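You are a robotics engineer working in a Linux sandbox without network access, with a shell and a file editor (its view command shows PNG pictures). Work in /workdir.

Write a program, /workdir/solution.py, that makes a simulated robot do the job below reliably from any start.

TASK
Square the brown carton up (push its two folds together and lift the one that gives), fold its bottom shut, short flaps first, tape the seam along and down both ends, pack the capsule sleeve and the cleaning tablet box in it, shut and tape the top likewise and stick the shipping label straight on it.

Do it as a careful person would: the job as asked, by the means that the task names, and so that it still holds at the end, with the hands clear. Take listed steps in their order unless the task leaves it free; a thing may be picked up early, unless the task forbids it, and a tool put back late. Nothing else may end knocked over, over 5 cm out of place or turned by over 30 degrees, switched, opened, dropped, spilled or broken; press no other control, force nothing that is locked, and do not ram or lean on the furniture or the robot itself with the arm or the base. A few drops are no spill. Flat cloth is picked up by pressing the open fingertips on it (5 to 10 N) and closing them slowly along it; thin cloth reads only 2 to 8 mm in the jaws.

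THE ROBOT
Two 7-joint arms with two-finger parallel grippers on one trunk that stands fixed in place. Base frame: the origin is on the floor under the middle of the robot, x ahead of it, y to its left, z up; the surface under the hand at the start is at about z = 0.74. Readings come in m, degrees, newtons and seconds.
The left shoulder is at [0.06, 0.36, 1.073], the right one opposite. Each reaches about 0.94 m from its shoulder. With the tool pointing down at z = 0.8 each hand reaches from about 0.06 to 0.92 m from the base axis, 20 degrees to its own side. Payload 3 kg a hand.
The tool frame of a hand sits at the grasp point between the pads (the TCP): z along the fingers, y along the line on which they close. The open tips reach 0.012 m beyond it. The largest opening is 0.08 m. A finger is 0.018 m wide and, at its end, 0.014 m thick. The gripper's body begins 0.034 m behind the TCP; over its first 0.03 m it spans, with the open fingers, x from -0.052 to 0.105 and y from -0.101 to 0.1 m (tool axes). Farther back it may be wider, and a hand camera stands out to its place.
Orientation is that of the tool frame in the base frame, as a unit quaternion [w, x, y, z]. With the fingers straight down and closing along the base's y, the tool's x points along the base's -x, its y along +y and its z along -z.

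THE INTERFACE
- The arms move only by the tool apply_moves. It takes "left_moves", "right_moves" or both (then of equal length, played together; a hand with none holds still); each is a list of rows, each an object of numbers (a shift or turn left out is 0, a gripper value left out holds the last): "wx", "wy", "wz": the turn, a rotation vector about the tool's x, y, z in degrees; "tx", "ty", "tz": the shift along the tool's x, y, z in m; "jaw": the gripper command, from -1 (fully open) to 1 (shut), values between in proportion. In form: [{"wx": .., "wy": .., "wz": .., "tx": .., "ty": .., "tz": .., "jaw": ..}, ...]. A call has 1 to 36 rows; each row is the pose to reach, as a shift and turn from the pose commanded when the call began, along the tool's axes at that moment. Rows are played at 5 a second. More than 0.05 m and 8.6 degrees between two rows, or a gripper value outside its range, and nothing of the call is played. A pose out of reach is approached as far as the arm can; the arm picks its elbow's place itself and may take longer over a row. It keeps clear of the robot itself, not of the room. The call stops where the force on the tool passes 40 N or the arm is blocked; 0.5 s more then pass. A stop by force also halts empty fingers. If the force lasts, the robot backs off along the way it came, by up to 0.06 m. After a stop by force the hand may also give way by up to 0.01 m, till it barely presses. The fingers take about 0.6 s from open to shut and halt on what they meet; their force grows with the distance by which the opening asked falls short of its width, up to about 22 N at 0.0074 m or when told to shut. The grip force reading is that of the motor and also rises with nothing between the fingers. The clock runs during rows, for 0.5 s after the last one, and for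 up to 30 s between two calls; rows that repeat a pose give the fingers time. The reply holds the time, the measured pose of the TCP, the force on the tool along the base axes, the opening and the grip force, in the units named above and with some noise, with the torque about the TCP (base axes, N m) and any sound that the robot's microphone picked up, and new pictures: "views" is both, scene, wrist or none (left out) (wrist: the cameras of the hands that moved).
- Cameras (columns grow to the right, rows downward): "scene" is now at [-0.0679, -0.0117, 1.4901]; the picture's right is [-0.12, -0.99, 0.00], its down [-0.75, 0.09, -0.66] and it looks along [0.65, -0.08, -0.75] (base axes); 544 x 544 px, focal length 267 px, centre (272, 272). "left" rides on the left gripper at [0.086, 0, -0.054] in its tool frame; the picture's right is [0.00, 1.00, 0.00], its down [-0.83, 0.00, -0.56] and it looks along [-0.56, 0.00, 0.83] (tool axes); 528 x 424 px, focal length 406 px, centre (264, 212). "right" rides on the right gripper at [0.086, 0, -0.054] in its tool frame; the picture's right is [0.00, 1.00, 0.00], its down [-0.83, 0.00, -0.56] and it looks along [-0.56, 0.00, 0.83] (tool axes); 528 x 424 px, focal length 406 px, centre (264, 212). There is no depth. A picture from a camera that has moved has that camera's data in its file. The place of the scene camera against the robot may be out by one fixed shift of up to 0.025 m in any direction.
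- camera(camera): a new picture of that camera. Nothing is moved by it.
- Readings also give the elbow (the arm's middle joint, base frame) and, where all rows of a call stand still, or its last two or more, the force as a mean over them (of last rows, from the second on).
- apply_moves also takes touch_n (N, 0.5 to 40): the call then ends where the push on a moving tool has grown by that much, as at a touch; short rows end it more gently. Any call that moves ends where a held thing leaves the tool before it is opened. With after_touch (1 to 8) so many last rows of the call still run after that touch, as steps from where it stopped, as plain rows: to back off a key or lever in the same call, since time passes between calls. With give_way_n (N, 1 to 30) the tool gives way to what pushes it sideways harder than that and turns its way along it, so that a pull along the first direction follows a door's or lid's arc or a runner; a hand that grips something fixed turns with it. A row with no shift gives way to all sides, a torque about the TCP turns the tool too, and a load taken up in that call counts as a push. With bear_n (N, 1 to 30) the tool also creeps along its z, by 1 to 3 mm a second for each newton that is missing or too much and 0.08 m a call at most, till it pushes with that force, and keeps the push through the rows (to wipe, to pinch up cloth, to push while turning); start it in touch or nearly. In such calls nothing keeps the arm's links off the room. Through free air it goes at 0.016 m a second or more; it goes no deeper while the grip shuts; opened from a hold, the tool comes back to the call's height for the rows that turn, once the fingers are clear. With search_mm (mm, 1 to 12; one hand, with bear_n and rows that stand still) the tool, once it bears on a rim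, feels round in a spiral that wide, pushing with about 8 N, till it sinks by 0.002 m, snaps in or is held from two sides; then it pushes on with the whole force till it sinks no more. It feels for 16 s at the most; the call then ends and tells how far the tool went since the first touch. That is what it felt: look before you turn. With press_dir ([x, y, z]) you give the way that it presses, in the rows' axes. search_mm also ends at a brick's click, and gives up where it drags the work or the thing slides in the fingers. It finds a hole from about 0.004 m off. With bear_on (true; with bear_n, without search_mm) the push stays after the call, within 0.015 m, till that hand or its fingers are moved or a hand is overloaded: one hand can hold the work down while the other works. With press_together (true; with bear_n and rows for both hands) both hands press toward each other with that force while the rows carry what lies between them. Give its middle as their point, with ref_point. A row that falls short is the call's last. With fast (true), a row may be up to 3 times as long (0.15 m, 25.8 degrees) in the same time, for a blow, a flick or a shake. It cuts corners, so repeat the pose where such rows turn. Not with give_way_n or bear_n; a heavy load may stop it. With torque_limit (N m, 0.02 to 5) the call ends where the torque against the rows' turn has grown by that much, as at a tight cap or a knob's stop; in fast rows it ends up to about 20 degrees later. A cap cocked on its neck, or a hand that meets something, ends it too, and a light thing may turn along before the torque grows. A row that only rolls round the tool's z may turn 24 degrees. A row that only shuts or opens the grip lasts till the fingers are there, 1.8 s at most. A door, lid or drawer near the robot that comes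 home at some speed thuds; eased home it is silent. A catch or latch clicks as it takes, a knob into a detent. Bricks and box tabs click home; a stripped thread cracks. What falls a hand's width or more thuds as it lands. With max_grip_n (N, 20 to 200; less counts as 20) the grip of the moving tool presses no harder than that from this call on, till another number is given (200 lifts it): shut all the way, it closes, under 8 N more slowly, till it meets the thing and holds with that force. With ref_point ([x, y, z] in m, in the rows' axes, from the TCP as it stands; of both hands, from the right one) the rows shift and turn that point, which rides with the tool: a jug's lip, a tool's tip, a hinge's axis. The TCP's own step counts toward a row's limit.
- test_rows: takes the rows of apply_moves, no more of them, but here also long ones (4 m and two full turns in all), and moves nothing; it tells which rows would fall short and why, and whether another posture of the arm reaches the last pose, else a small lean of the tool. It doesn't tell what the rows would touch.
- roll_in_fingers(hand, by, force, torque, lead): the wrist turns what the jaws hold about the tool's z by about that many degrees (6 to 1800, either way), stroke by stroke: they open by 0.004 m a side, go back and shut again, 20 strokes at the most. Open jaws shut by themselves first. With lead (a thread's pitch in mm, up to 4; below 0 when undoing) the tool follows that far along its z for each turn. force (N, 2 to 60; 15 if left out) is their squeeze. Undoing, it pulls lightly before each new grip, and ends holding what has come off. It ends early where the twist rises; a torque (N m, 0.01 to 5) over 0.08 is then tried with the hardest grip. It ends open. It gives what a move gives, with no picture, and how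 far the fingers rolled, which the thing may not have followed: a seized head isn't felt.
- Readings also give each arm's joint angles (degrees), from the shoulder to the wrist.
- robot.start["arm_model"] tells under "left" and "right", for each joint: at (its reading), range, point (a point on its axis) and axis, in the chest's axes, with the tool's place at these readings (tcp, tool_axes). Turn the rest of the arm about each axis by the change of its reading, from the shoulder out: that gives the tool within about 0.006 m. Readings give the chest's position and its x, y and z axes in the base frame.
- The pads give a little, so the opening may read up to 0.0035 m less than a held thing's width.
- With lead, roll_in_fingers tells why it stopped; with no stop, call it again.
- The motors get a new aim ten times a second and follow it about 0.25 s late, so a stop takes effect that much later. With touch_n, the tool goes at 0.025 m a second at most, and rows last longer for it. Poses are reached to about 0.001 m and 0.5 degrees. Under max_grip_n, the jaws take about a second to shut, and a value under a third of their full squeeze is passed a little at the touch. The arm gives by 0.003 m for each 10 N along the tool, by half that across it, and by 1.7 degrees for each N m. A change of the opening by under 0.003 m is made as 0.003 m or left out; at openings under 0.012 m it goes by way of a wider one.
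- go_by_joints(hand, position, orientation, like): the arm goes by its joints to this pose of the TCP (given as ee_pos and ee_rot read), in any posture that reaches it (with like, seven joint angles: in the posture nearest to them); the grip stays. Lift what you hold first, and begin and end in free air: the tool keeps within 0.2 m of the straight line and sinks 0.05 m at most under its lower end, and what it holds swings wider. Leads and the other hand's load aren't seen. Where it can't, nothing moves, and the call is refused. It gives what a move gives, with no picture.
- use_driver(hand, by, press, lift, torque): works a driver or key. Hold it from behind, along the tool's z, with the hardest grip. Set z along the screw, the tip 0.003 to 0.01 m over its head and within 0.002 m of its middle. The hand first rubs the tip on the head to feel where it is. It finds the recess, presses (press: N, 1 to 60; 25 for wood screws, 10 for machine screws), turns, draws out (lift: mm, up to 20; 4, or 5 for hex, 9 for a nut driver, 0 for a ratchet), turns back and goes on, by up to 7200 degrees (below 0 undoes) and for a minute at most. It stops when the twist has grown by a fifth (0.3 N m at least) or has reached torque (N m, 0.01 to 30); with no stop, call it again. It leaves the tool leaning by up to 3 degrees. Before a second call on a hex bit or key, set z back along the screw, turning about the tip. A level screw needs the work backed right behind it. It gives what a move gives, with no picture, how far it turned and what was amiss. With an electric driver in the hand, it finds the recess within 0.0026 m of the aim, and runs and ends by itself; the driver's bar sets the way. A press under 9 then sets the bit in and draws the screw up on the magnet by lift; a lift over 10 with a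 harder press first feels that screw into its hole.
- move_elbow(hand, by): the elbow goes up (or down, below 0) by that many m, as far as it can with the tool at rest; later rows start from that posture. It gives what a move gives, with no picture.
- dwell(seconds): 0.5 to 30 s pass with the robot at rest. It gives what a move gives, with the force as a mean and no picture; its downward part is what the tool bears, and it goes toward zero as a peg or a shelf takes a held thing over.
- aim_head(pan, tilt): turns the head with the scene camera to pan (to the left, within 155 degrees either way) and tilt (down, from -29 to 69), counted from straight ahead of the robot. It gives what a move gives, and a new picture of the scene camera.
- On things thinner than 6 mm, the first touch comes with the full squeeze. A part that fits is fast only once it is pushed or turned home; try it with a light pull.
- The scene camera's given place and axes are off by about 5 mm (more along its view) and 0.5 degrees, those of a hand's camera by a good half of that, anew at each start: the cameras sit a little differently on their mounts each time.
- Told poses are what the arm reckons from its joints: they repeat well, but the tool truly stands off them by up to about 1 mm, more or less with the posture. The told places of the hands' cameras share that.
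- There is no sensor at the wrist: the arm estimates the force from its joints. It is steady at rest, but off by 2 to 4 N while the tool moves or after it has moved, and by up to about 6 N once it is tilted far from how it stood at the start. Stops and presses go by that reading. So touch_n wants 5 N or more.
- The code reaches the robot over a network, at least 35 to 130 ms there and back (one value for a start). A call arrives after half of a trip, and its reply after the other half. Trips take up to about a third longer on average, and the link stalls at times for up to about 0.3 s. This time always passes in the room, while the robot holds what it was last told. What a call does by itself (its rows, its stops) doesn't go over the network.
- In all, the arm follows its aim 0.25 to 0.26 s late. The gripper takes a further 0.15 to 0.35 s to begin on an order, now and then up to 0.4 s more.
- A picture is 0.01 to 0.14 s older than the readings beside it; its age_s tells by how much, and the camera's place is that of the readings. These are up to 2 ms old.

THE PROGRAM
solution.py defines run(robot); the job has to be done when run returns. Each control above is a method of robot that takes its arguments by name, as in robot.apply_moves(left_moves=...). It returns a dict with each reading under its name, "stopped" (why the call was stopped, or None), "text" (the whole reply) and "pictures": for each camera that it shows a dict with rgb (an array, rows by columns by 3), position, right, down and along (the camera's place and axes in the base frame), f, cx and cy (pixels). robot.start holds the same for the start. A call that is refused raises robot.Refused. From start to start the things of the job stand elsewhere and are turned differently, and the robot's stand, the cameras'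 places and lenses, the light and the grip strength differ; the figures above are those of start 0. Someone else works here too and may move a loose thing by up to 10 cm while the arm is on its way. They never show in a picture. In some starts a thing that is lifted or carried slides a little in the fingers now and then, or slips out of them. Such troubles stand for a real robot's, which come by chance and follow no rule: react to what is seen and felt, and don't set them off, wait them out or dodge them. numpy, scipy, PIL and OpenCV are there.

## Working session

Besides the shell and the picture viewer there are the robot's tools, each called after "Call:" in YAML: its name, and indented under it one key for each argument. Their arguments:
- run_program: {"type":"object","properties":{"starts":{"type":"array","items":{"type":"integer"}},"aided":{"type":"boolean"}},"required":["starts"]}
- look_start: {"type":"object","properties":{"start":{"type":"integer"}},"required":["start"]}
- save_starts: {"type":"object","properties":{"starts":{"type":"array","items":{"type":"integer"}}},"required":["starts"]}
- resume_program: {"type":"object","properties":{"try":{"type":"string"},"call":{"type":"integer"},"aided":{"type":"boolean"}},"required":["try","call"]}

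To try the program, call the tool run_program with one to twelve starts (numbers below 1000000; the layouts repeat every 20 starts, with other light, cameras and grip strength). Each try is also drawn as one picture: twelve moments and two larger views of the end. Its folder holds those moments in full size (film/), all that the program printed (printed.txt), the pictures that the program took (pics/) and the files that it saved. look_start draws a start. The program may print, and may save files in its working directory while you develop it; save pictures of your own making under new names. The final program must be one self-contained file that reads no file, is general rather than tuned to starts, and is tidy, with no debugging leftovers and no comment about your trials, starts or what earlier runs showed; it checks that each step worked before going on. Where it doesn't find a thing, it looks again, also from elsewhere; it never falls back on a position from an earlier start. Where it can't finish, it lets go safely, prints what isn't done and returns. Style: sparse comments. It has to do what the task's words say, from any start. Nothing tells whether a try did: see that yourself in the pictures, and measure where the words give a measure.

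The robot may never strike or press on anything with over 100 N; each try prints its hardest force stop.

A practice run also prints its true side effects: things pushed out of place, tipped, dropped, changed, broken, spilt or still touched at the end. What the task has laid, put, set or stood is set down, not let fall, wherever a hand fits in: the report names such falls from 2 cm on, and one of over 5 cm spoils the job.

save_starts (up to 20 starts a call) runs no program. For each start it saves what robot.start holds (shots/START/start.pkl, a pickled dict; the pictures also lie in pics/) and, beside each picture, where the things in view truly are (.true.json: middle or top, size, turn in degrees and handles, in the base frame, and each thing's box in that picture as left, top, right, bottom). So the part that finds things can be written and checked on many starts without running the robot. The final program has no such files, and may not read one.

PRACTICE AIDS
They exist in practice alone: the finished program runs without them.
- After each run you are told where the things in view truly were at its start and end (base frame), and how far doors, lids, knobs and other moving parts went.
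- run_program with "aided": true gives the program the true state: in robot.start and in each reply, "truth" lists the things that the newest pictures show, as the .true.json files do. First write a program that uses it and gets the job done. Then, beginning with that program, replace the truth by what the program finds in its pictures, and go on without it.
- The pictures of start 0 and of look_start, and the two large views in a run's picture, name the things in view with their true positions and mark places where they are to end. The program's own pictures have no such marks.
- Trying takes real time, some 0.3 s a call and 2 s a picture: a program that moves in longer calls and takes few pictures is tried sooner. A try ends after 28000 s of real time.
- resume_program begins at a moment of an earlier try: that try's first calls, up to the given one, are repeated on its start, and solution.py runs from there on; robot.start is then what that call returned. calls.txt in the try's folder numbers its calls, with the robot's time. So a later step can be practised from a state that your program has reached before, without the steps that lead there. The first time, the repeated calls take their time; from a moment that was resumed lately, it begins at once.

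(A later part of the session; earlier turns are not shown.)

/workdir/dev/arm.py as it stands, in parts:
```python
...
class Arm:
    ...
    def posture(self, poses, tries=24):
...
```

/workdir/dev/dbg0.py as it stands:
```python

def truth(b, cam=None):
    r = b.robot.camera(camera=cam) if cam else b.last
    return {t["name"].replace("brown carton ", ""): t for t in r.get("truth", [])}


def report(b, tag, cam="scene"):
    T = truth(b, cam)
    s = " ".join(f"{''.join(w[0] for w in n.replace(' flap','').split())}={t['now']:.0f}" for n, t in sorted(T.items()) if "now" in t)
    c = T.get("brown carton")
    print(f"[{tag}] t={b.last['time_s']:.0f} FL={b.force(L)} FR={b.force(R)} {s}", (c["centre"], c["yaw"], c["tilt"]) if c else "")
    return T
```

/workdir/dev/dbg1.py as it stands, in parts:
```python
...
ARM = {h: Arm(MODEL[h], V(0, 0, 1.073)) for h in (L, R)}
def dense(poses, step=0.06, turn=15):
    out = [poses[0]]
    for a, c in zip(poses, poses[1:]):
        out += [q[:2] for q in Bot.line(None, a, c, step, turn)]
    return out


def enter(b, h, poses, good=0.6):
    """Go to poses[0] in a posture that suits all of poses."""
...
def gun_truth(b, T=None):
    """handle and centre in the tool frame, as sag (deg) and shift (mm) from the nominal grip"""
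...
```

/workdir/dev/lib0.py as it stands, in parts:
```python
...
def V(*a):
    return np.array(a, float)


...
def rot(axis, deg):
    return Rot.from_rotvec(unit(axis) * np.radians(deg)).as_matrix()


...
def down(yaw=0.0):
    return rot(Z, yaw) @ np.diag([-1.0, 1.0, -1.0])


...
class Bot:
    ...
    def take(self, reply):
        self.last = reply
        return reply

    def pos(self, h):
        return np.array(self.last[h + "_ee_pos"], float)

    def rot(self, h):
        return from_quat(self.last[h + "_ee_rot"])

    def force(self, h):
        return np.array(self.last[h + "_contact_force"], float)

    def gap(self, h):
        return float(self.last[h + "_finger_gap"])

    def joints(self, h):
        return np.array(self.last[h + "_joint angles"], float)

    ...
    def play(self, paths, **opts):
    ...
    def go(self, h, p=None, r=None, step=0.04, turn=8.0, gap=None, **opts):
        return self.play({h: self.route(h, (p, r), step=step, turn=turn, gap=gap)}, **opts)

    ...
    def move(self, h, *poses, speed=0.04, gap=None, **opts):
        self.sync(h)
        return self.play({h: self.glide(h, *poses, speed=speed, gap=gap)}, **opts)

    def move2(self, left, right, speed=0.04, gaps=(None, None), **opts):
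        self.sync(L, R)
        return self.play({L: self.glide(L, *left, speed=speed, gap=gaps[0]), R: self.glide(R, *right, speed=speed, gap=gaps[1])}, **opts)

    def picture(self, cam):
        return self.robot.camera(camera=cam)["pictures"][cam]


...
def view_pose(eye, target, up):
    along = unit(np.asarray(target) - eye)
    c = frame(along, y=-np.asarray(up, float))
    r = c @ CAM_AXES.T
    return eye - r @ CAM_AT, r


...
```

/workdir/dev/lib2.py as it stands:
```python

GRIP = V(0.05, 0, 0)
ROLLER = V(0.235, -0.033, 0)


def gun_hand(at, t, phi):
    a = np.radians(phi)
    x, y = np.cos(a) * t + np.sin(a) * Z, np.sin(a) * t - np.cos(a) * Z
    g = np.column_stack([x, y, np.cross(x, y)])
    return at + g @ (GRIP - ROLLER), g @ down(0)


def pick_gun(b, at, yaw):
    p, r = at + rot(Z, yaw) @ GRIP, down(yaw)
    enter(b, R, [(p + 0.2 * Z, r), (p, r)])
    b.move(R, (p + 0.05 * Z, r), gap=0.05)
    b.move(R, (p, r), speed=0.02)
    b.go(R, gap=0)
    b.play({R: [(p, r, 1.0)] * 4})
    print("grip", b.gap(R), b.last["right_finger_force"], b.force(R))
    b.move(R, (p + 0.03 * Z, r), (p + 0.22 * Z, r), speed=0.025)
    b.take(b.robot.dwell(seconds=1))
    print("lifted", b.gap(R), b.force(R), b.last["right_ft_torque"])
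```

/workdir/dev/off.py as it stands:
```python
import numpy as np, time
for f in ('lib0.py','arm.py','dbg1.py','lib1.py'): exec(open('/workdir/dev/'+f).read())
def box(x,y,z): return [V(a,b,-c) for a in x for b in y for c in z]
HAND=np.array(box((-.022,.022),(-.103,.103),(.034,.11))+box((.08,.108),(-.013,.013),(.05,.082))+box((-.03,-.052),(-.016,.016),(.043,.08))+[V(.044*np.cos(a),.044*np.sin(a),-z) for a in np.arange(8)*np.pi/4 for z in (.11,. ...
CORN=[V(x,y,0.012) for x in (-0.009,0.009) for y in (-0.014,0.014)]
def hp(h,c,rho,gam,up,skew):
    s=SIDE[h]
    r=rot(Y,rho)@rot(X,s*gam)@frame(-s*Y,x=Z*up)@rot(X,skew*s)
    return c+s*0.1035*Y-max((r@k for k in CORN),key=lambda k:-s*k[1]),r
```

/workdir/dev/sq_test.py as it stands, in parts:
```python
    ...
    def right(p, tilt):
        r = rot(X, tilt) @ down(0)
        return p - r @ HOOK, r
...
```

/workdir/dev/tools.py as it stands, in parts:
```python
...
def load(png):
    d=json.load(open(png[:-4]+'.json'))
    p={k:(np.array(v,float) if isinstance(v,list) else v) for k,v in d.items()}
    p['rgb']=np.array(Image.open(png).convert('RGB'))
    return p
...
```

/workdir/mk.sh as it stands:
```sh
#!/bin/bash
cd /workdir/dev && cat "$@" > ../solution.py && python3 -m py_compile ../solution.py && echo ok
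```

Call:
resume_program:
  try: "027_start14"
  call: 54
  aided: true

```text
start 14: the program ran to its end; ended at 261 s after 15 calls; force stops 0; side effects: order carton front bottom is still touched; picture: runs/032_start14/film.png
truly, at the start (base frame, m): capsule sleeve middle [0.65, -0.02, 0.76], turned -87.0 degrees; brown carton inside top [0.4, -0.05, 0.813], turned -90.0 degrees; cleaning tablet box middle [0.61, -0.207, 0.757], turned 77.0 degrees; shipping label middle [0.595, 0.21, 0.815], turned -90.0 degrees; long dark post middle [0.615, 0.405, 0.832], turned -90.0 degrees; label feeder middle [0.621, 0.21, 0.777], turned -90.0 degrees; long dark post middle [0.615, 0.455, 0.832], turned -90.0 degrees; short pale post middle [0.615, 0.505, 0.818], turned -90.0 degrees; brown carton back top flap middle [0.531, -0.19, 0.751], turned to 0.0 degrees (shut 90.0, open 0.0); post rack middle [0.615, 0.48, 0.758], turned -90.0 degrees; brown carton back wall middle [0.445, -0.19, 0.751], turned to 178.0 degrees (shut 90.0, open 0.0); short pale post middle [0.615, 0.555, 0.818], turned -90.0 degrees; red tape gun middle [0.509, -0.426, 0.769], turned 10.0 degrees; brown carton back bottom flap middle [0.359, -0.19, 0.751], turned to 0.0 degrees (shut 90.0, open 0.0); brown carton front top flap middle [0.531, -0.05, 0.742], turned to 0.0 degrees (shut 90.0, open 0.0); brown carton left top flap middle [0.527, -0.02, 0.748], turned to 0.0 degrees (shut 90.0, open 0.0)
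truly, at the end (base frame, m): brown carton middle [0.435, -0.077, 0.861], turned -90.0 degrees; capsule sleeve middle [0.65, -0.02, 0.76], turned -87.0 degrees; cleaning tablet box middle [0.61, -0.207, 0.757], turned 77.0 degrees; shipping label middle [0.595, 0.21, 0.815], turned -90.0 degrees; brown carton front bottom flap middle [0.435, -0.077, 0.947], turned to 0.9 degrees (shut 90.0, open 0.0); brown carton left bottom flap middle [0.505, -0.011, 0.922], turned to 67.8 degrees (shut 90.0, open 0.0); brown carton right bottom flap middle [0.507, -0.149, 0.921], turned to 68.3 degrees (shut 90.0, open 0.0); brown carton back bottom flap middle [0.578, -0.083, 0.948], turned to 0.0 degrees (shut 90.0, open 0.0); brown carton right wall middle [0.506, -0.182, 0.861], turned to 87.4 degrees (shut 90.0, open 0.0); brown carton left wall middle [0.507, 0.022, 0.861], turned to 87.4 degrees (shut 90.0, open 0.0); brown carton front top flap middle [0.431, -0.077, 0.775], turned to -7.0 degrees (shut 90.0, open 0.0); brown carton right top flap middle [0.506, -0.182, 0.779], turned to 0.0 degrees (shut 90.0, open 0.0); brown carton left top flap middle [0.507, 0.022, 0.779], turned to -0.0 degrees (shut 90.0, open 0.0); label feeder middle [0.621, 0.21, 0.777], turned -90.0 degrees; long dark post middle [0.615, 0.405, 0.832], turned -90.0 degrees; red tape gun middle [0.509, -0.426, 0.769], turned 10.0 degrees
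truly, parts that move: brown carton back top flap turns from 90 (shut) to 0 (open) degrees: 0 at the start, 0 to 0 on the way, 0 at the end; brown carton back wall turns from 90 (shut) to 0 (open) degrees: 178 at the start, 89.9 to 178 on the way, 92.6 at the end; brown carton back bottom flap turns from 90 (shut) to 0 (open) degrees: 0 at the start, 0 to 0 on the way, 0 at the end; brown carton front top flap turns from 90 (shut) to 0 (open) degrees: 0 at the start, -7 to 0.9 on the way, -7 at the end; brown carton left top flap turns from 90 (shut) to 0 (open) degrees: 0 at the start, 0 to 0 on the way, -0 at the end; brown carton right bottom flap turns from 90 (shut) to 0 (open) degrees: 0 at the start, 0 to 114.4 on the way, 68.3 at the end; brown carton left bottom flap turns from 90 (shut) to 0 (open) degrees: -0 at the start, -0 to 113.6 on the way, 67.8 at the end; brown carton right wall turns from 90 (shut) to 0 (open) degrees: 90.1 at the start, 87.4 to 90.1 on the way, 87.4 at the end
[0.4494 0.0724 1.0539] [ 0.4498 -0.2325  1.0543]
[start] t=243 FL=[-0.4  2.1 -0.1] FR=[-0.1 -0.6  2.3] bb=0 bw=91 fb=0 ft=1 lb=68 lt=-0 lw=89 rb=68 rt=0 rw=89 ([0.387, -0.08, 0.861], -89.0, 90)
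{'left bottom flap': [0.458, 0.022, 0.908], 'right bottom flap': [0.46, -0.182, 0.908], 'front bottom flap': [0.387, -0.08, 0.912], 'back bottom flap': [0.531, -0.08, 0.912]}
enter right rows 0.84
0 [-1.8  0.3  1.4] bb=0 fb=0 ft=1 lb=68 lt=-0 rb=68 rt=0 [0.531, -0.08, 0.912]
5 [-1.5  1.3  0.5] bb=0 fb=0 ft=1 lb=68 lt=-0 rb=68 rt=0 [0.535, -0.081, 0.912]
10 [-0.6  1.1 -0.6] bb=0 fb=0 ft=1 lb=68 lt=-0 rb=68 rt=0 [0.538, -0.082, 0.912]
15 [-0.5  0.3 -1. ] bb=0 fb=0 ft=1 lb=68 lt=-0 rb=68 rt=0 [0.542, -0.082, 0.912]
20 [-0.1  0.3 -0.9] bb=0 fb=1 ft=1 lb=68 lt=-0 rb=68 rt=0 [0.546, -0.082, 0.912]
26 [-0.6  0.7 -0.8] bb=0 fb=1 ft=1 lb=68 lt=-0 rb=68 rt=0 [0.55, -0.082, 0.912]
34 [-1.4  1.1 -0.7] bb=0 fb=1 ft=1 lb=68 lt=-0 rb=68 rt=0 [0.556, -0.083, 0.912]
45 [-0.9  1.1 -1.2] bb=0 fb=1 ft=1 lb=68 lt=-0 rb=68 rt=0 [0.563, -0.083, 0.912]
60 [-0.7 -0.3  2.6] bb=0 fb=1 ft=-0 lb=68 lt=-0 rb=68 rt=0 [0.57, -0.083, 0.912]
75 [-1.  -5.1 25. ] bb=0 fb=1 ft=-7 lb=68 lt=-0 rb=68 rt=0 [0.578, -0.083, 0.912]
[end] t=260 FL=[-1.7  3.3 -1.5] FR=[-1.2 -6.  27.4] bb=0 fb=1 ft=-7 lb=68 lt=-0 lw=87 rb=68 rt=0 rw=87 ([0.435, -0.077, 0.861], -90.0, 90)
```

```bash
cd /workdir/dev
cat > kin3.py <<'E'
exec(open('/workdir/dev/off.py').read())
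import sys
ROLLER=V(0.235,-0.033,0); GRIP=V(0.05,0,0)
def gun_frame(t,phi):
    a=np.radians(phi); x,y=np.cos(a)*t+np.sin(a)*Z, np.sin(a)*t-np.cos(a)*Z
    return np.column_stack([x,y,np.cross(x,y)])
def gh(at,t,phi,grip):
    g=gun_frame(t,phi); return at+g@(GRIP-ROLLER), g@grip
def path(c,t,grip,pa=-50,pb=-150):
    A=c-t*0.1155;B=c+t*0.1155
    return dense([gh(A-0.05*Z-0.03*t,t,pa,grip),gh(A-0.05*Z,t,pa,grip),gh(A+0.012*Z,t,-70,grip),gh(B+0.012*Z,t,-115,grip),gh(B-0.05*Z,t,pb,grip)],0.08,20)
if __name__=='__main__':
  for name,grip in (('tail0',down(0)),('tail20',rot(Y,-20)@down(0)),('head0',down(180)),('head30',rot(Y,-30)@down(180)),('head45',rot(Y,-45)@down(180))):
    for psi in (90,112,135,157):
        t=rot(Z,psi)@X; out=[]
        for xc,yc in ((0.40,-0.12),(0.40,0),(0.46,-0.12),(0.46,0)):
            s,like=ARM[R].posture(path(V(xc,yc,0.845),t,grip),tries=10)
            out.append('%5.2f'%s)
        print(name,psi,*out,np.round(like) if like else None,flush=True)
E
time python3 kin3.py
```

```text
tail0 90 -9.00 -9.00 -25.95  0.02 [  15.    4.    4.  173. -161.   87.   39.]
tail0 112 -17.98 -24.67 -18.22 -26.68 [ 103.   83.  -66.  154. -157.   75.  112.]
tail0 135 -114.75 -96.56 -81.87 -76.41 [  0.  26.   3. 130. 135.  72.  55.]
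tail0 157 -65.98 -51.75 -24.68 -28.02 [  4.  40.   4. 106. 114.  71.  70.]
tail20 90 -9.00 -9.00 -59.86 -9.00 None
tail20 112 -11.77 -42.08 -15.08 -52.22 [  2.   8.  -1. 149. 140.  57.  57.]
tail20 135 -9.48 -23.85 -13.61 -56.72 [  3.  24.  -0. 125. 113.  59.  72.]
tail20 157 -27.06 -13.48 -88.45 -59.07 [ 6. 40.  2. 99. 92. 66. 85.]
head0 90 -9.00 -9.00 -9.00 -104.86 [  39.    4.  -18.  173. -159.   87. -140.]
head0 112 -111.27 -116.95 -100.39 -101.63 [  -0.   13.    3.  154.  161.   78. -137.]
head0 135 -95.11 -91.22 -26.71 -79.93 [  42.   33.  -38.  132.  146.   84. -112.]
head0 157 -61.22 -69.25 -46.49 -54.43 [ 43.  48. -40. 108. 135.  91. -99.]
head30 90 -95.43 -9.00 -97.48 -97.59 [   6.  -10.    0.  168.  161.   46. -128.]
head30 112 -23.94 -76.74 -14.20 -23.32 [  98.  -82. -100.  154.   19.  -30.  -61.]
head30 135 -0.07 -4.65 -1.43 -25.63 [  4.  24.  -1. 122. 100.  56. -99.]
head30 157 -2.70 -1.13 -8.71 -4.80 [  6.  40.   3.  95.  79.  66. -87.]
head45 90 -143.23 -129.32 -8.62 -123.74 [   9.  -10.   -4.  163.  138.   34. -109.]
head45 112 -0.11 -0.58 -0.01 -116.20 [ 99. -59. -96. 148.  42.  -8. -65.]
head45 135 -0.19 -0.38  0.07 -0.12 [-67.  81.  76. 120. -39.  28. -12.]
head45 157  0.25  0.33 -0.00  0.10 [-15.  48.  31.  88.  41.  59. -67.]
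real	0m10.392s
user	0m10.418s
sys	0m0.066s
```

```bash
cd /workdir/dev; sed -n '/^def run/,$p' ../runs/029_start14/solution.py; sed -n '/^def run/,$p' ../runs/028_start14/solution.py; cat ../runs/029_start14/printed.txt | head; cat mont.py crop.py
```

```text
def run(robot):
    b = Bot(robot)
    report(b, "")
    p, r = b.cmd[R]
    print(gun_truth(b))
    for k in range(3):
        b.take(robot.dwell(seconds=2))
        print(gun_truth(b))
    for k in range(3):
        b.go(R, b.cmd[R][0] + V(0, 0, 0.027), step=0.01)
        print(gun_truth(b))
    t = -X
    a = V(0.56, -0.38, 0.752)
    path = b.route(R, gun_hand(a + 0.1 * Z, t, -110))
    for i in range(0, len(path), 3):
        b.play({R: path[i:i + 3]})
        print(i, gun_truth(b), b.force(R))
def run(robot):
    b = Bot(robot)
    b.move2([(b.pos(L) + V(0, 0.04, 0.1), None)], [(b.pos(R) + V(0, -0.08, 0.1), None)])
    pick_gun(b, V(0.42, -0.459, 0.769), 10)
    print(truth(b, "scene").get("red tape gun"))
    t = -X
    a = V(0.56, -0.38, 0.752)
    b.move(R, (b.pos(R) + V(0, 0, 0.08), None))
    b.move(R, gun_hand(a + 0.1 * Z, t, -110))
    print(b.joints(R), b.force(R), b.last["right_ft_torque"])
    print(truth(b, "scene").get("red tape gun"))
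    enter(b, L, [view_pose(V(0.36, -0.2, 1.06), V(0.5, -0.38, 0.78), (0, 0, -1))])
    b.picture(L)
    b.move(R, gun_hand(a + 0.01 * Z, t, -110), speed=0.02)
    for k in range(8):
        b.go(R, *gun_hand(a + (0.008 - 0.002 * k) * Z, t, -110))
        print(k, b.force(R), b.last["right_ft_torque"], b.gap(R))
        if b.force(R)[2] > 5:
            break
    b.picture(L)
[] t=144 FL=[-0.5  2.4  1.7] FR=[-1.  -1.3 -1.4] bb=0 bw=90 fb=0 lb=-0 lw=90 rb=0 rt=0 rw=90 ([0.387, -0.081, 0.861], -90.0, 90)
sag 0.1 yaw 0.1 handle [-50.   1.  -1.]
sag 0.1 yaw 0.1 handle [-50.   1.  -1.]
sag 0.1 yaw 0.1 handle [-50.   1.  -1.]
sag 0.1 yaw 0.1 handle [-50.   1.  -1.]
sag 0.1 yaw -0.1 handle [-50.   1.  -1.]
sag 0.1 yaw 0.2 handle [-50.   0.  -0.]
sag 0.1 yaw 0.1 handle [-50.   0.  -1.]
0 sag -0.2 yaw 0.2 handle [-50.   0.  -1.] [ 0.3 -0.6 -1.7]
3 sag 0.3 yaw 0.3 handle [-50.  -0.  -0.] [ 0.4 -0.9 -2.2]
import sys
from PIL import Image, ImageDraw
out=sys.argv[1]; cols=int(sys.argv[2]); scale=float(sys.argv[3]); fs=sys.argv[4:]
ims=[]
for f in fs:
    rotate=f.endswith(':r')
    f=f[:-2] if rotate else f
    im=Image.open(f).convert('RGB')
    if rotate: im=im.rotate(180)
    im=im.resize((int(im.width*scale),int(im.height*scale)),Image.LANCZOS)
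    ImageDraw.Draw(im).text((3,3),f.split('/')[-1],fill=(255,255,0))
    ims.append(im)
W=max(i.width for i in ims);H=max(i.height for i in ims)
m=Image.new('RGB',(W*cols,H*((len(ims)+cols-1)//cols)))
for j,im in enumerate(ims): m.paste(im,((j%cols)*W,(j//cols)*H))
m.save(out)
import sys
from PIL import Image, ImageDraw
out=sys.argv[1]; cols=int(sys.argv[2]); scale=float(sys.argv[3]); box=eval(sys.argv[4]); fs=sys.argv[5:]
ims=[]
for f in fs:
    im=Image.open(f).convert('RGB').crop(box)
    im=im.resize((int(im.width*scale),int(im.height*scale)),Image.LANCZOS)
    ImageDraw.Draw(im).text((3,3),f.split('/')[-1],fill=(255,255,0))
    ims.append(im)
W=max(i.width for i in ims);H=max(i.height for i in ims)
m=Image.new('RGB',(W*cols,H*((len(ims)+cols-1)//cols)))
for j,im in enumerate(ims): m.paste(im,((j%cols)*W,(j//cols)*H))
m.save(out)
```

```bash
cd /workdir/dev; cat > e1.py <<'E'

def sounds(b):
    return [l for l in b.last["text"].split("\n") if "sound" in l or "hear" in l]


def run(robot):
    b = Bot(robot)
    b.move2([(b.pos(L) + V(0, 0.04, 0.05), None)], [(b.pos(R) + V(0, -0.08, 0.05), None)])
    pick_gun(b, V(0.42, -0.459, 0.769), 10)
    t = -X
    a = V(0.54, -0.21, 0.764)
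    b.move(R, (b.pos(R) + V(0, 0, 0.08), None))
    b.move(R, gun_hand(a + 0.1 * Z, t, -100))
    print(gun_truth(b, truth(b, "scene")))
    enter(b, L, [view_pose(V(0.47, -0.01, 0.89), V(0.49, -0.21, 0.76), (0, 0, -1))])
    b.move(R, gun_hand(a + 0.01 * Z, t, -100), speed=0.02)
    b.picture(L)
    f0 = b.force(R)
    for k in range(12):
        at = a + (0.008 - 0.0015 * k) * Z
        b.go(R, *gun_hand(at, t, -100))
        if (b.force(R) - f0)[2] > 4:
            break
    print("touch", at, b.force(R) - f0, b.last["right_ft_torque"])
    b.picture(L)
    for k in range(3):
        at = at + 0.027 * t
        b.go(R, *gun_hand(at, t, -100), step=0.005)
        print("roll", b.force(R) - f0, b.last["right_ft_torque"], sounds(b), truth(b).get("brown carton", {}).get("centre"))
    b.picture(L)
    for k in range(3):
        at = at + 0.008 * t + 0.008 * Z
        b.go(R, *gun_hand(at, t, -100), step=0.004)
        print("lift", b.force(R) - f0, b.last["right_ft_torque"], sounds(b), truth(b).get("brown carton", {}).get("centre"))
    b.picture(L)
    print(list(truth(b)))
    print(b.last["text"])
E
../mk.sh lib0.py arm.py dbg0.py dbg1.py lib1.py lib2.py e1.py
```

```text
ok
```

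Call:
run_program:
  starts: [14]
  aided: true

```text
start 14: the program ran to its end; ended at 45 s after 33 calls; force stops 0; side effects: tape gun is still touched; picture: runs/033_start14/film.png
truly, at the start (base frame, m): capsule sleeve middle [0.65, -0.02, 0.76], turned -87.0 degrees; brown carton inside top [0.4, -0.05, 0.813], turned -90.0 degrees; cleaning tablet box middle [0.61, -0.207, 0.757], turned 77.0 degrees; shipping label middle [0.595, 0.21, 0.815], turned -90.0 degrees; long dark post middle [0.615, 0.405, 0.832], turned -90.0 degrees; label feeder middle [0.621, 0.21, 0.777], turned -90.0 degrees; long dark post middle [0.615, 0.455, 0.832], turned -90.0 degrees; short pale post middle [0.615, 0.505, 0.818], turned -90.0 degrees; brown carton back top flap middle [0.531, -0.19, 0.751], turned to 0.0 degrees (shut 90.0, open 0.0); post rack middle [0.615, 0.48, 0.758], turned -90.0 degrees; brown carton back wall middle [0.445, -0.19, 0.751], turned to 178.0 degrees (shut 90.0, open 0.0); short pale post middle [0.615, 0.555, 0.818], turned -90.0 degrees; red tape gun middle [0.509, -0.426, 0.769], turned 10.0 degrees; brown carton back bottom flap middle [0.359, -0.19, 0.751], turned to 0.0 degrees (shut 90.0, open 0.0); brown carton front top flap middle [0.531, -0.05, 0.742], turned to 0.0 degrees (shut 90.0, open 0.0); brown carton left top flap middle [0.527, -0.02, 0.748], turned to 0.0 degrees (shut 90.0, open 0.0)
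truly, at the end (base frame, m): capsule sleeve middle [0.65, -0.02, 0.76], turned -87.0 degrees; brown carton inside top [0.4, -0.05, 0.813], turned -90.0 degrees; cleaning tablet box middle [0.61, -0.207, 0.757], turned 77.0 degrees; shipping label middle [0.595, 0.21, 0.815], turned -90.0 degrees; red tape gun middle [0.459, -0.196, 0.931], turned 63.0 degrees; brown carton back wall middle [0.445, -0.19, 0.751], turned to 178.0 degrees (shut 90.0, open 0.0); brown carton front top flap middle [0.531, -0.05, 0.742], turned to 0.0 degrees (shut 90.0, open 0.0); brown carton back top flap middle [0.531, -0.19, 0.75], turned to 0.4 degrees (shut 90.0, open 0.0); brown carton left wall middle [0.445, -0.02, 0.748], turned to 2.0 degrees (shut 90.0, open 0.0); brown carton left top flap middle [0.527, -0.02, 0.748], turned to 0.0 degrees (shut 90.0, open 0.0); brown carton front bottom flap middle [0.359, -0.05, 0.742], turned to -0.0 degrees (shut 90.0, open 0.0); brown carton back bottom flap middle [0.359, -0.19, 0.751], turned to 0.0 degrees (shut 90.0, open 0.0); brown carton left bottom flap middle [0.363, -0.02, 0.748], turned to 0.0 degrees (shut 90.0, open 0.0); leaflet middle [0.819, -0.12, 0.873], turned -90.0 degrees; label feeder middle [0.621, 0.21, 0.777], turned -90.0 degrees
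truly, parts that move: brown carton back top flap turns from 90 (shut) to 0 (open) degrees: 0 at the start, 0 to 0.5 on the way, 0.4 at the end; brown carton back wall turns from 90 (shut) to 0 (open) degrees: 178 at the start, 178 to 178 on the way, 178 at the end; brown carton back bottom flap turns from 90 (shut) to 0 (open) degrees: 0 at the start, 0 to 0 on the way, 0 at the end; brown carton front top flap turns from 90 (shut) to 0 (open) degrees: 0 at the start, 0 to 0 on the way, 0 at the end; brown carton left top flap turns from 90 (shut) to 0 (open) degrees: 0 at the start, 0 to 0 on the way, 0 at the end; brown carton left wall turns from 90 (shut) to 0 (open) degrees: 2 at the start, 2 to 2 on the way, 2 at the end; brown carton front bottom flap turns from 90 (shut) to 0 (open) degrees: 0 at the start, 0 to 0 on the way, -0 at the end; brown carton left bottom flap turns from 90 (shut) to 0 (open) degrees: 0 at the start, 0 to 0 on the way, 0 at the end
enter right rows 0.84
grip 0.022 26.7 [0.  0.9 0.1]
lifted 0.022 [ 1.2  0.7 -1.4] [-0.19, 0.6, -0.21]
sag 18.0 yaw 0.5 handle [-46.  -1.  15.]
enter left rows 1.08
touch [ 0.54   -0.21    0.7585] [ 1.2 -0.2  7.5] [-0.08, 0.49, -0.06]
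roll [2.1 2.2 7.4] [-0.05, 0.46, -0.2] [] None
roll [3.  1.1 8.8] [0.17, 0.58, -0.19] [] None
roll [1.8 1.1 6.8] [0.18, 0.45, -0.25] [] None
lift [ 1.1 -0.4  0.8] [-0.2, 0.6, -0.17] [] None
lift [1.6 0.4 0.2] [-0.07, 0.45, -0.06] [] None
lift [ 1.8 -0.5  0.3] [-0.14, 0.51, 0.01] [] None
['capsule sleeve', 'inside', 'cleaning tablet box', 'shipping label', 'red tape gun', 'back wall', 'front top flap', 'back top flap', 'left wall', 'left top flap', 'front bottom flap', 'back bottom flap', 'left bottom flap', 'leaflet', 'label feeder']
time_s: 44.4
left_ee_pos: [0.48, -0.11, 0.8733]
left_ee_rot: [0.147, 0.657, 0.727, -0.132]
left_contact_force: [-1.0, 1.0, 0.2]
left_ft_torque: [-0.3, -0.12, 0.01]
left_finger_gap: 0.08
left_finger_force: 0.0
left_joint angles: [19.6, 28.3, 27.9, 122.5, 8.3, 14.9, -49.4]
left_elbow: [0.249, 0.2519, 1.3169]
right_ee_pos: [0.4349, -0.2102, 0.9706]
right_ee_rot: [-0.457, 0.454, 0.541, 0.54]
right_contact_force: [2.0, -2.6, -3.0]
right_ft_torque: [-0.14, 0.51, 0.01]
right_finger_gap: 0.022
right_finger_force: 27.2
right_joint angles: [2.8, 7.9, -12.3, 149.8, 81.7, 95.2, 12.2]
right_elbow: [0.1839, -0.3722, 1.3749]
right joints allow a turn about the tool's z of: [100.0, -220.0]
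chest position: [0.0001, -0.0, 1.0729]
chest axes: [[1.0, 0.0, -0.0001], [0.0, 1.0, 0.0001], [0.0001, -0.0001, 1.0]]
head pan, tilt: [-0.6, 39.2]
```

```bash
cd /workdir; ls runs/033_start14/pics; python3 dev/mont.py pics/a.png 2 1 $(for f in runs/033_start14/pics/*left.png; do echo $f:r; done | tail -4)
```

```text
000_left.json
000_left.png
000_right.json
000_right.png
000_scene.json
000_scene.png
014_scene.json
014_scene.png
018_left.json
018_left.png
030_left.json
030_left.png
035_left.json
035_left.png
040_left.json
040_left.png
```

View /workdir/pics/a.png

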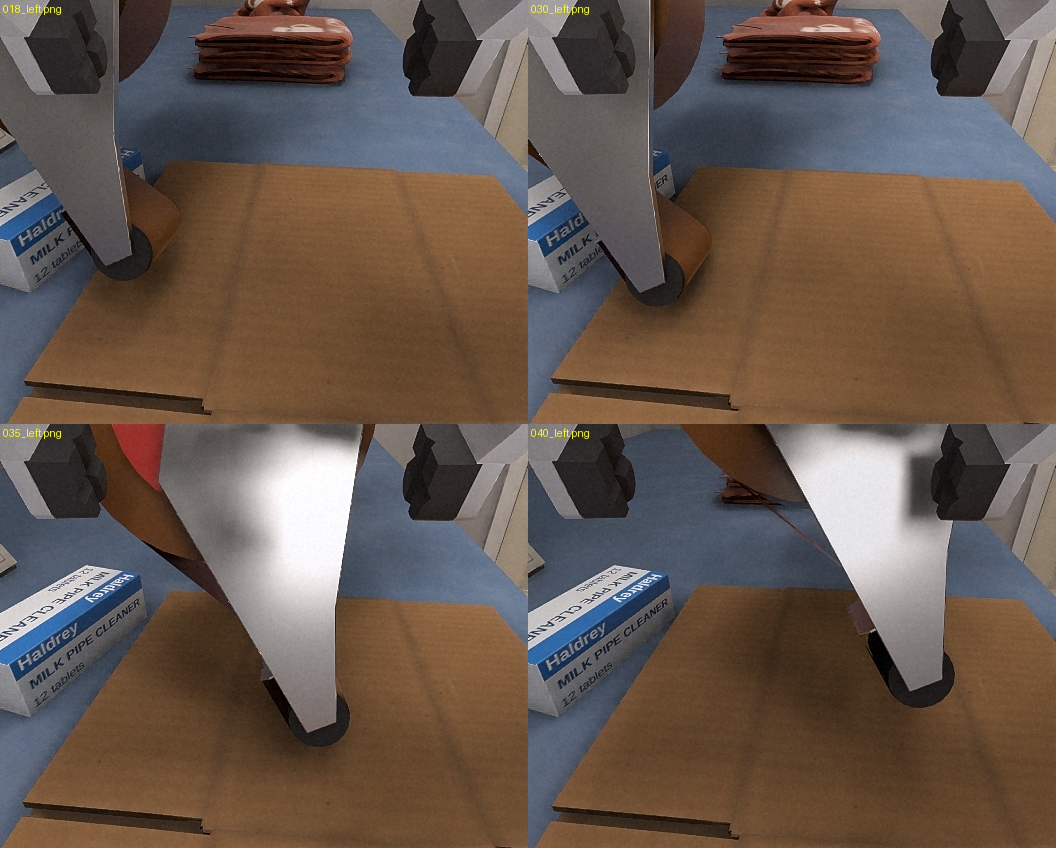

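```bash
cd /workdir; ls runs/002_start0/pics runs/003_start9/pics runs/004_start10/pics | grep png | tr '\n' ' '; python3 - <<'E'
import json,glob
for f in sorted(glob.glob('runs/00[234]*/pics/*right.json')):
    d=json.load(open(f)); print(f,[round(v,2) for v in d['position']],[round(v,2) for v in d['along']])
E
```

```text
000_left.png 000_right.png 000_scene.png 003_right.png 005_right.png 008_right.png 010_right.png 013_right.png 016_right.png 018_right.png 020_left.png 023_left.png 000_left.png 000_right.png 000_scene.png 003_right.png 005_right.png 008_right.png 010_right.png 014_right.png 016_right.png 021_right.png 028_right.png 000_left.png 000_right.png 000_scene.png 005_right.png 007_right.png 010_right.png 013_right.png runs/002_start0/pics/000_right.json [0.51, -0.34, 1.05] [0.56, 0.0, -0.83]
runs/002_start0/pics/003_right.json [0.5, -0.21, 1.0] [0.93, 0.0, -0.36]
runs/002_start0/pics/005_right.json [0.62, -0.3, 0.98] [0.97, 0.0, -0.24]
runs/002_start0/pics/008_right.json [0.62, -0.12, 0.98] [0.97, 0.0, -0.24]
runs/002_start0/pics/010_right.json [0.6, -0.21, 0.92] [0.89, 0.01, -0.45]
runs/002_start0/pics/013_right.json [0.56, -0.47, 1.08] [0.0, -0.0, -1.0]
runs/002_start0/pics/016_right.json [0.63, -0.46, 0.98] [-0.0, -0.0, -1.0]
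runs/002_start0/pics/018_right.json [0.43, -0.17, 1.13] [0.0, -0.0, -1.0]
runs/003_start9/pics/000_right.json [0.54, -0.26, 1.08] [0.56, 0.0, -0.83]
runs/003_start9/pics/003_right.json [0.57, -0.45, 0.95] [-0.0, -0.0, -1.0]
runs/003_start9/pics/005_right.json [0.56, -0.42, 0.92] [-0.0, -0.0, -1.0]
runs/003_start9/pics/008_right.json [0.5, -0.45, 1.0] [0.0, -0.0, -1.0]
runs/003_start9/pics/010_right.json [0.36, -0.47, 0.98] [0.0, -0.0, -1.0]
runs/003_start9/pics/014_right.json [0.58, -0.3, 0.87] [-0.04, -0.77, -0.64]
runs/003_start9/pics/016_right.json [0.44, -0.22, 0.88] [0.0, -0.9, -0.43]
runs/003_start9/pics/021_right.json [0.69, -0.39, 1.02] [-0.59, -0.09, -0.8]
runs/003_start9/pics/028_right.json [0.56, -0.55, 0.9] [0.08, 0.67, -0.74]
runs/004_start10/pics/000_right.json [0.51, -0.28, 1.08] [0.56, 0.0, -0.83]
runs/004_start10/pics/005_right.json [0.5, -0.25, 1.0] [-0.0, 1.0, -0.0]
runs/004_start10/pics/007_right.json [0.5, -0.25, 1.0] [-0.0, 1.0, -0.0]
runs/004_start10/pics/010_right.json [0.5, -0.25, 1.0] [-0.0, 1.0, -0.0]
runs/004_start10/pics/013_right.json [0.5, -0.25, 1.0] [-0.0, 1.0, -0.0]
```

```bash
cd /workdir; python3 dev/mont.py pics/a.png 2 1 runs/003_start9/pics/003_right.png runs/003_start9/pics/014_right.png:r runs/003_start9/pics/016_right.png:r runs/003_start9/pics/028_right.png:r
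```

```text
(no output)
```

View /workdir/pics/a.png

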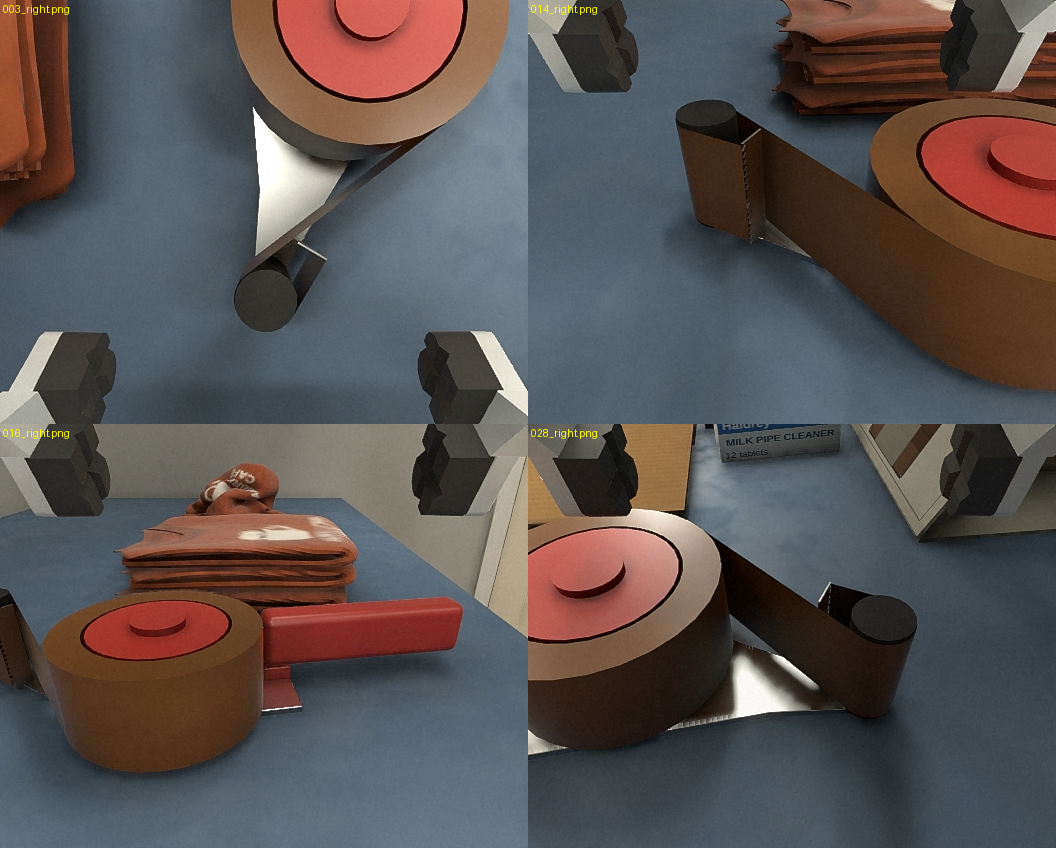

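```bash
cd /workdir/dev
cat > lib2.py <<'E'

GRIP = V(0.052, 0, 0)
ROLLER = V(0.235, -0.033, 0)
HOLD = rot(Y, -24) @ down(180)


def gun_hand(at, t, phi):
    a = np.radians(phi)
    x, y = np.cos(a) * t + np.sin(a) * Z, np.sin(a) * t - np.cos(a) * Z
    g = np.column_stack([x, y, np.cross(x, y)])
    return at + g @ (GRIP - ROLLER), g @ HOLD


def gun_truth(b, T=None):
    t = (T or truth(b)).get("red tape gun")
    if not t:
        return None
    g = b.rot(R) @ HOLD.T
    h, c = (g.T @ (np.array(v) - b.pos(R)) for v in (t["handles"][0], t["centre"]))
    d = c - h
    return "sag %.1f yaw %.1f handle %s" % (np.degrees(np.arctan2(-d[2], d[0])), np.degrees(np.arctan2(d[1], d[0])) - 10.3, (h * 1000).round())


def pick_gun(b, at, yaw):
    p, r = at + rot(Z, yaw) @ GRIP, rot(Z, yaw) @ HOLD
    enter(b, R, [(p + 0.2 * Z, r), (p, r)])
    b.move(R, (p + 0.05 * Z, r), gap=0.05)
    b.move(R, (p, r), speed=0.02)
    print("at", b.force(R), b.joints(R))
    b.go(R, gap=0)
    b.play({R: [(p, r, 1.0)] * 4})
    print("grip", b.gap(R), b.last["right_finger_force"], b.force(R), gun_truth(b))
    b.move(R, (p + 0.03 * Z, r), (p + 0.22 * Z, r), speed=0.045)
    b.take(b.robot.dwell(seconds=1))
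    print("lifted", b.gap(R), b.force(R), b.last["right_ft_torque"], gun_truth(b))
E
cat > e1.py <<'E'

def run(robot):
    b = Bot(robot)
    b.move2([(b.pos(L) + V(0, 0.04, 0.05), None)], [(b.pos(R) + V(0, -0.08, 0.05), None)])
    pick_gun(b, V(0.42, -0.459, 0.769), 10)
    t = -X
    a = V(0.54, -0.21, 0.764)
    b.move(R, (b.pos(R) + V(0, 0, 0.08), None))
    print(gun_truth(b, truth(b, "scene")))
    b.picture(R)
    b.move(R, gun_hand(a + 0.1 * Z, t, -100))
    print(gun_truth(b, truth(b, "scene")), b.joints(R))
    enter(b, L, [view_pose(V(0.47, -0.01, 0.89), V(0.49, -0.21, 0.76), (0, 0, -1))])
    b.move(R, gun_hand(a + 0.02 * Z, t, -100), speed=0.02)
    b.picture(L)
E
../mk.sh lib0.py arm.py dbg0.py dbg1.py lib1.py lib2.py e1.py
```

```text
ok
```

Call:
run_program:
  starts: [14]
  aided: true

```text
start 14: the program ran to its end; ended at 28 s after 16 calls; force stops 0; side effects: tape gun is still touched; picture: runs/034_start14/film.png
truly, at the start (base frame, m): capsule sleeve middle [0.65, -0.02, 0.76], turned -87.0 degrees; brown carton inside top [0.4, -0.05, 0.813], turned -90.0 degrees; cleaning tablet box middle [0.61, -0.207, 0.757], turned 77.0 degrees; shipping label middle [0.595, 0.21, 0.815], turned -90.0 degrees; long dark post middle [0.615, 0.405, 0.832], turned -90.0 degrees; label feeder middle [0.621, 0.21, 0.777], turned -90.0 degrees; long dark post middle [0.615, 0.455, 0.832], turned -90.0 degrees; short pale post middle [0.615, 0.505, 0.818], turned -90.0 degrees; brown carton back top flap middle [0.531, -0.19, 0.751], turned to 0.0 degrees (shut 90.0, open 0.0); post rack middle [0.615, 0.48, 0.758], turned -90.0 degrees; brown carton back wall middle [0.445, -0.19, 0.751], turned to 178.0 degrees (shut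 90.0, open 0.0); short pale post middle [0.615, 0.555, 0.818], turned -90.0 degrees; red tape gun middle [0.509, -0.426, 0.769], turned 10.0 degrees; brown carton back bottom flap middle [0.359, -0.19, 0.751], turned to 0.0 degrees (shut 90.0, open 0.0); brown carton front top flap middle [0.531, -0.05, 0.742], turned to 0.0 degrees (shut 90.0, open 0.0); brown carton left top flap middle [0.527, -0.02, 0.748], turned to 0.0 degrees (shut 90.0, open 0.0)
truly, at the end (base frame, m): brown carton inside top [0.4, -0.05, 0.813], turned -90.0 degrees; cleaning tablet box middle [0.61, -0.207, 0.757], turned 77.0 degrees; shipping label middle [0.595, 0.21, 0.815], turned -90.0 degrees; red tape gun middle [0.564, -0.207, 0.931], turned 4.0 degrees; brown carton back wall middle [0.445, -0.19, 0.751], turned to 178.0 degrees (shut 90.0, open 0.0); brown carton front top flap middle [0.531, -0.05, 0.742], turned to 0.0 degrees (shut 90.0, open 0.0); brown carton back top flap middle [0.531, -0.19, 0.751], turned to 0.0 degrees (shut 90.0, open 0.0); brown carton left wall middle [0.445, -0.02, 0.748], turned to 2.0 degrees (shut 90.0, open 0.0); brown carton left top flap middle [0.527, -0.02, 0.748], turned to 0.0 degrees (shut 90.0, open 0.0); brown carton front bottom flap middle [0.359, -0.05, 0.742], turned to 0.0 degrees (shut 90.0, open 0.0); brown carton back bottom flap middle [0.359, -0.19, 0.751], turned to 0.0 degrees (shut 90.0, open 0.0); brown carton left bottom flap middle [0.363, -0.02, 0.748], turned to 0.0 degrees (shut 90.0, open 0.0); leaflet middle [0.819, -0.12, 0.873], turned -90.0 degrees; label feeder middle [0.621, 0.21, 0.777], turned -90.0 degrees
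truly, parts that move: brown carton back top flap turns from 90 (shut) to 0 (open) degrees: 0 at the start, 0 to 0 on the way, 0 at the end; brown carton back wall turns from 90 (shut) to 0 (open) degrees: 178 at the start, 178 to 178 on the way, 178 at the end; brown carton back bottom flap turns from 90 (shut) to 0 (open) degrees: 0 at the start, 0 to 0 on the way, 0 at the end; brown carton front top flap turns from 90 (shut) to 0 (open) degrees: 0 at the start, 0 to 0 on the way, 0 at the end; brown carton left top flap turns from 90 (shut) to 0 (open) degrees: 0 at the start, 0 to 0 on the way, 0 at the end; brown carton left wall turns from 90 (shut) to 0 (open) degrees: 2 at the start, 2 to 2 on the way, 2 at the end; brown carton front bottom flap turns from 90 (shut) to 0 (open) degrees: 0 at the start, 0 to 0 on the way, 0 at the end; brown carton left bottom flap turns from 90 (shut) to 0 (open) degrees: 0 at the start, 0 to 0 on the way, 0 at the end
enter right joints 0.51 > -3.02 [  49.  -49.  -75.  158.  -70.   34. -159.]
at [-0.8 -0.8  2. ] [  84.5  -54.5 -122.7  145.3 -121.6   25.  -125.2]
grip 0.022 27.3 [-1.2 -0.1  2.3] sag -0.0 yaw 0.1 handle [-52.   1.  -1.]
lifted 0.022 [ 0.8  0.9 -1.3] [-0.2, 0.48, -0.25] sag 0.2 yaw 0.1 handle [-52.   0.  -1.]
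sag 0.3 yaw 0.7 handle [-52.   0.  -1.]
sag 0.7 yaw 0.0 handle [-51.  -0.  -1.] [  89.5  -52.2  -83.2  142.    23.7   35.3 -111.4]
enter left rows 1.08
```

```bash
cd /workdir/dev; cat > e1.py <<'E'

def sounds(b):
    return [l for l in b.last["text"].split("\n") if "sound" in l or "hear" in l]


def run(robot):
    b = Bot(robot)
    t = -X
    a = V(0.54, -0.21, 0.764)
    b.move(R, gun_hand(a + 0.006 * Z, t, -100), speed=0.02)
    f0 = b.force(R)
    for k in range(12):
        at = a + (0.004 - 0.001 * k) * Z
        b.go(R, *gun_hand(at, t, -100))
        if (b.force(R) - f0)[2] > 6:
            break
    print("touch", at, b.force(R) - f0, b.last["right_ft_torque"], gun_truth(b))
    b.picture(L)
    for k in range(3):
        at = at + 0.027 * t
        b.go(R, *gun_hand(at, t, -100), step=0.005)
        print("roll", b.force(R) - f0, b.last["right_ft_torque"], sounds(b), gun_truth(b))
    b.picture(L)
    for k in range(3):
        at = at + 0.008 * t + 0.008 * Z
        b.go(R, *gun_hand(at, t, -100), step=0.004)
        print("lift", b.force(R) - f0, b.last["right_ft_torque"], sounds(b), gun_truth(b))
    b.picture(L)
E
../mk.sh lib0.py arm.py dbg0.py dbg1.py lib1.py lib2.py e1.py
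```

```text
ok
```

Call:
resume_program:
  try: "034_start14"
  call: 16
  aided: true

```text
start 14: the program ran to its end; ended at 45 s after 18 calls; force stops 0; side effects: tape gun is still touched; picture: runs/035_start14/film.png
truly, at the start (base frame, m): capsule sleeve middle [0.65, -0.02, 0.76], turned -87.0 degrees; brown carton inside top [0.4, -0.05, 0.813], turned -90.0 degrees; cleaning tablet box middle [0.61, -0.207, 0.757], turned 77.0 degrees; shipping label middle [0.595, 0.21, 0.815], turned -90.0 degrees; long dark post middle [0.615, 0.405, 0.832], turned -90.0 degrees; label feeder middle [0.621, 0.21, 0.777], turned -90.0 degrees; long dark post middle [0.615, 0.455, 0.832], turned -90.0 degrees; short pale post middle [0.615, 0.505, 0.818], turned -90.0 degrees; brown carton back top flap middle [0.531, -0.19, 0.751], turned to 0.0 degrees (shut 90.0, open 0.0); post rack middle [0.615, 0.48, 0.758], turned -90.0 degrees; brown carton back wall middle [0.445, -0.19, 0.751], turned to 178.0 degrees (shut 90.0, open 0.0); short pale post middle [0.615, 0.555, 0.818], turned -90.0 degrees; red tape gun middle [0.509, -0.426, 0.769], turned 10.0 degrees; brown carton back bottom flap middle [0.359, -0.19, 0.751], turned to 0.0 degrees (shut 90.0, open 0.0); brown carton front top flap middle [0.531, -0.05, 0.742], turned to 0.0 degrees (shut 90.0, open 0.0); brown carton left top flap middle [0.527, -0.02, 0.748], turned to 0.0 degrees (shut 90.0, open 0.0)
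truly, at the end (base frame, m): brown carton inside top [0.4, -0.05, 0.813], turned -90.0 degrees; cleaning tablet box middle [0.61, -0.207, 0.757], turned 77.0 degrees; shipping label middle [0.595, 0.21, 0.815], turned -90.0 degrees; red tape gun middle [0.46, -0.208, 0.933], turned 2.0 degrees; brown carton back wall middle [0.445, -0.19, 0.751], turned to 178.0 degrees (shut 90.0, open 0.0); brown carton front top flap middle [0.531, -0.05, 0.742], turned to -0.0 degrees (shut 90.0, open 0.0); brown carton back top flap middle [0.531, -0.19, 0.75], turned to 0.4 degrees (shut 90.0, open 0.0); brown carton left wall middle [0.445, -0.02, 0.748], turned to 2.0 degrees (shut 90.0, open 0.0); brown carton left top flap middle [0.527, -0.02, 0.748], turned to 0.0 degrees (shut 90.0, open 0.0); brown carton front bottom flap middle [0.359, -0.05, 0.742], turned to -0.0 degrees (shut 90.0, open 0.0); brown carton back bottom flap middle [0.359, -0.19, 0.751], turned to 0.0 degrees (shut 90.0, open 0.0); brown carton left bottom flap middle [0.363, -0.02, 0.748], turned to 0.0 degrees (shut 90.0, open 0.0); leaflet middle [0.819, -0.12, 0.873], turned -90.0 degrees; label feeder middle [0.621, 0.21, 0.777], turned -90.0 degrees
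truly, parts that move: brown carton back top flap turns from 90 (shut) to 0 (open) degrees: 0 at the start, 0 to 0.5 on the way, 0.4 at the end; brown carton back wall turns from 90 (shut) to 0 (open) degrees: 178 at the start, 178 to 178 on the way, 178 at the end; brown carton back bottom flap turns from 90 (shut) to 0 (open) degrees: 0 at the start, 0 to 0 on the way, 0 at the end; brown carton front top flap turns from 90 (shut) to 0 (open) degrees: 0 at the start, 0 to 0 on the way, -0 at the end; brown carton left top flap turns from 90 (shut) to 0 (open) degrees: 0 at the start, 0 to 0 on the way, 0 at the end; brown carton left wall turns from 90 (shut) to 0 (open) degrees: 2 at the start, 2 to 2 on the way, 2 at the end; brown carton front bottom flap turns from 90 (shut) to 0 (open) degrees: 0 at the start, 0 to 0 on the way, -0 at the end; brown carton left bottom flap turns from 90 (shut) to 0 (open) degrees: 0 at the start, 0 to 0 on the way, 0 at the end
touch [ 0.54  -0.21   0.761] [ 1.5 -0.5  6.2] [-0.07, 0.59, 0.08] sag 0.9 yaw 0.3 handle [-51.  -1.  -1.]
roll [ 0.4 -1.5  5.5] [-0.12, 0.44, -0.33] [] sag 0.7 yaw -0.2 handle [-52.  -0.  -1.]
roll [ 1.4 -0.6  5.9] [-0.06, 0.46, -0.15] [] sag 0.7 yaw -0.2 handle [-52.  -0.  -1.]
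roll [ 0.6 -0.3  6.2] [-0.05, 0.39, -0.11] [] sag -0.0 yaw -0.1 handle [-52.  -1.  -2.]
lift [ 0.5 -0.7 -2. ] [-0.15, 0.54, -0.14] [] sag 0.3 yaw 0.2 handle [-52.  -1.  -2.]
lift [-0.5 -2.3 -1.7] [0.02, 0.42, -0.35] [] sag 0.8 yaw 0.1 handle [-52.  -0.  -1.]
lift [ 0.4 -0.7 -1.1] [0.05, 0.61, -0.14] [] sag 0.8 yaw 0.1 handle [-51.  -0.  -1.]
```

```bash
cd /workdir; python3 dev/mont.py pics/a.png 2 1 runs/034_start14/pics/*[1-9]*right.png $(for f in runs/035_start14/pics/*left.png; do echo $f:r; done | tail -3)
```

```text
(no output)
```

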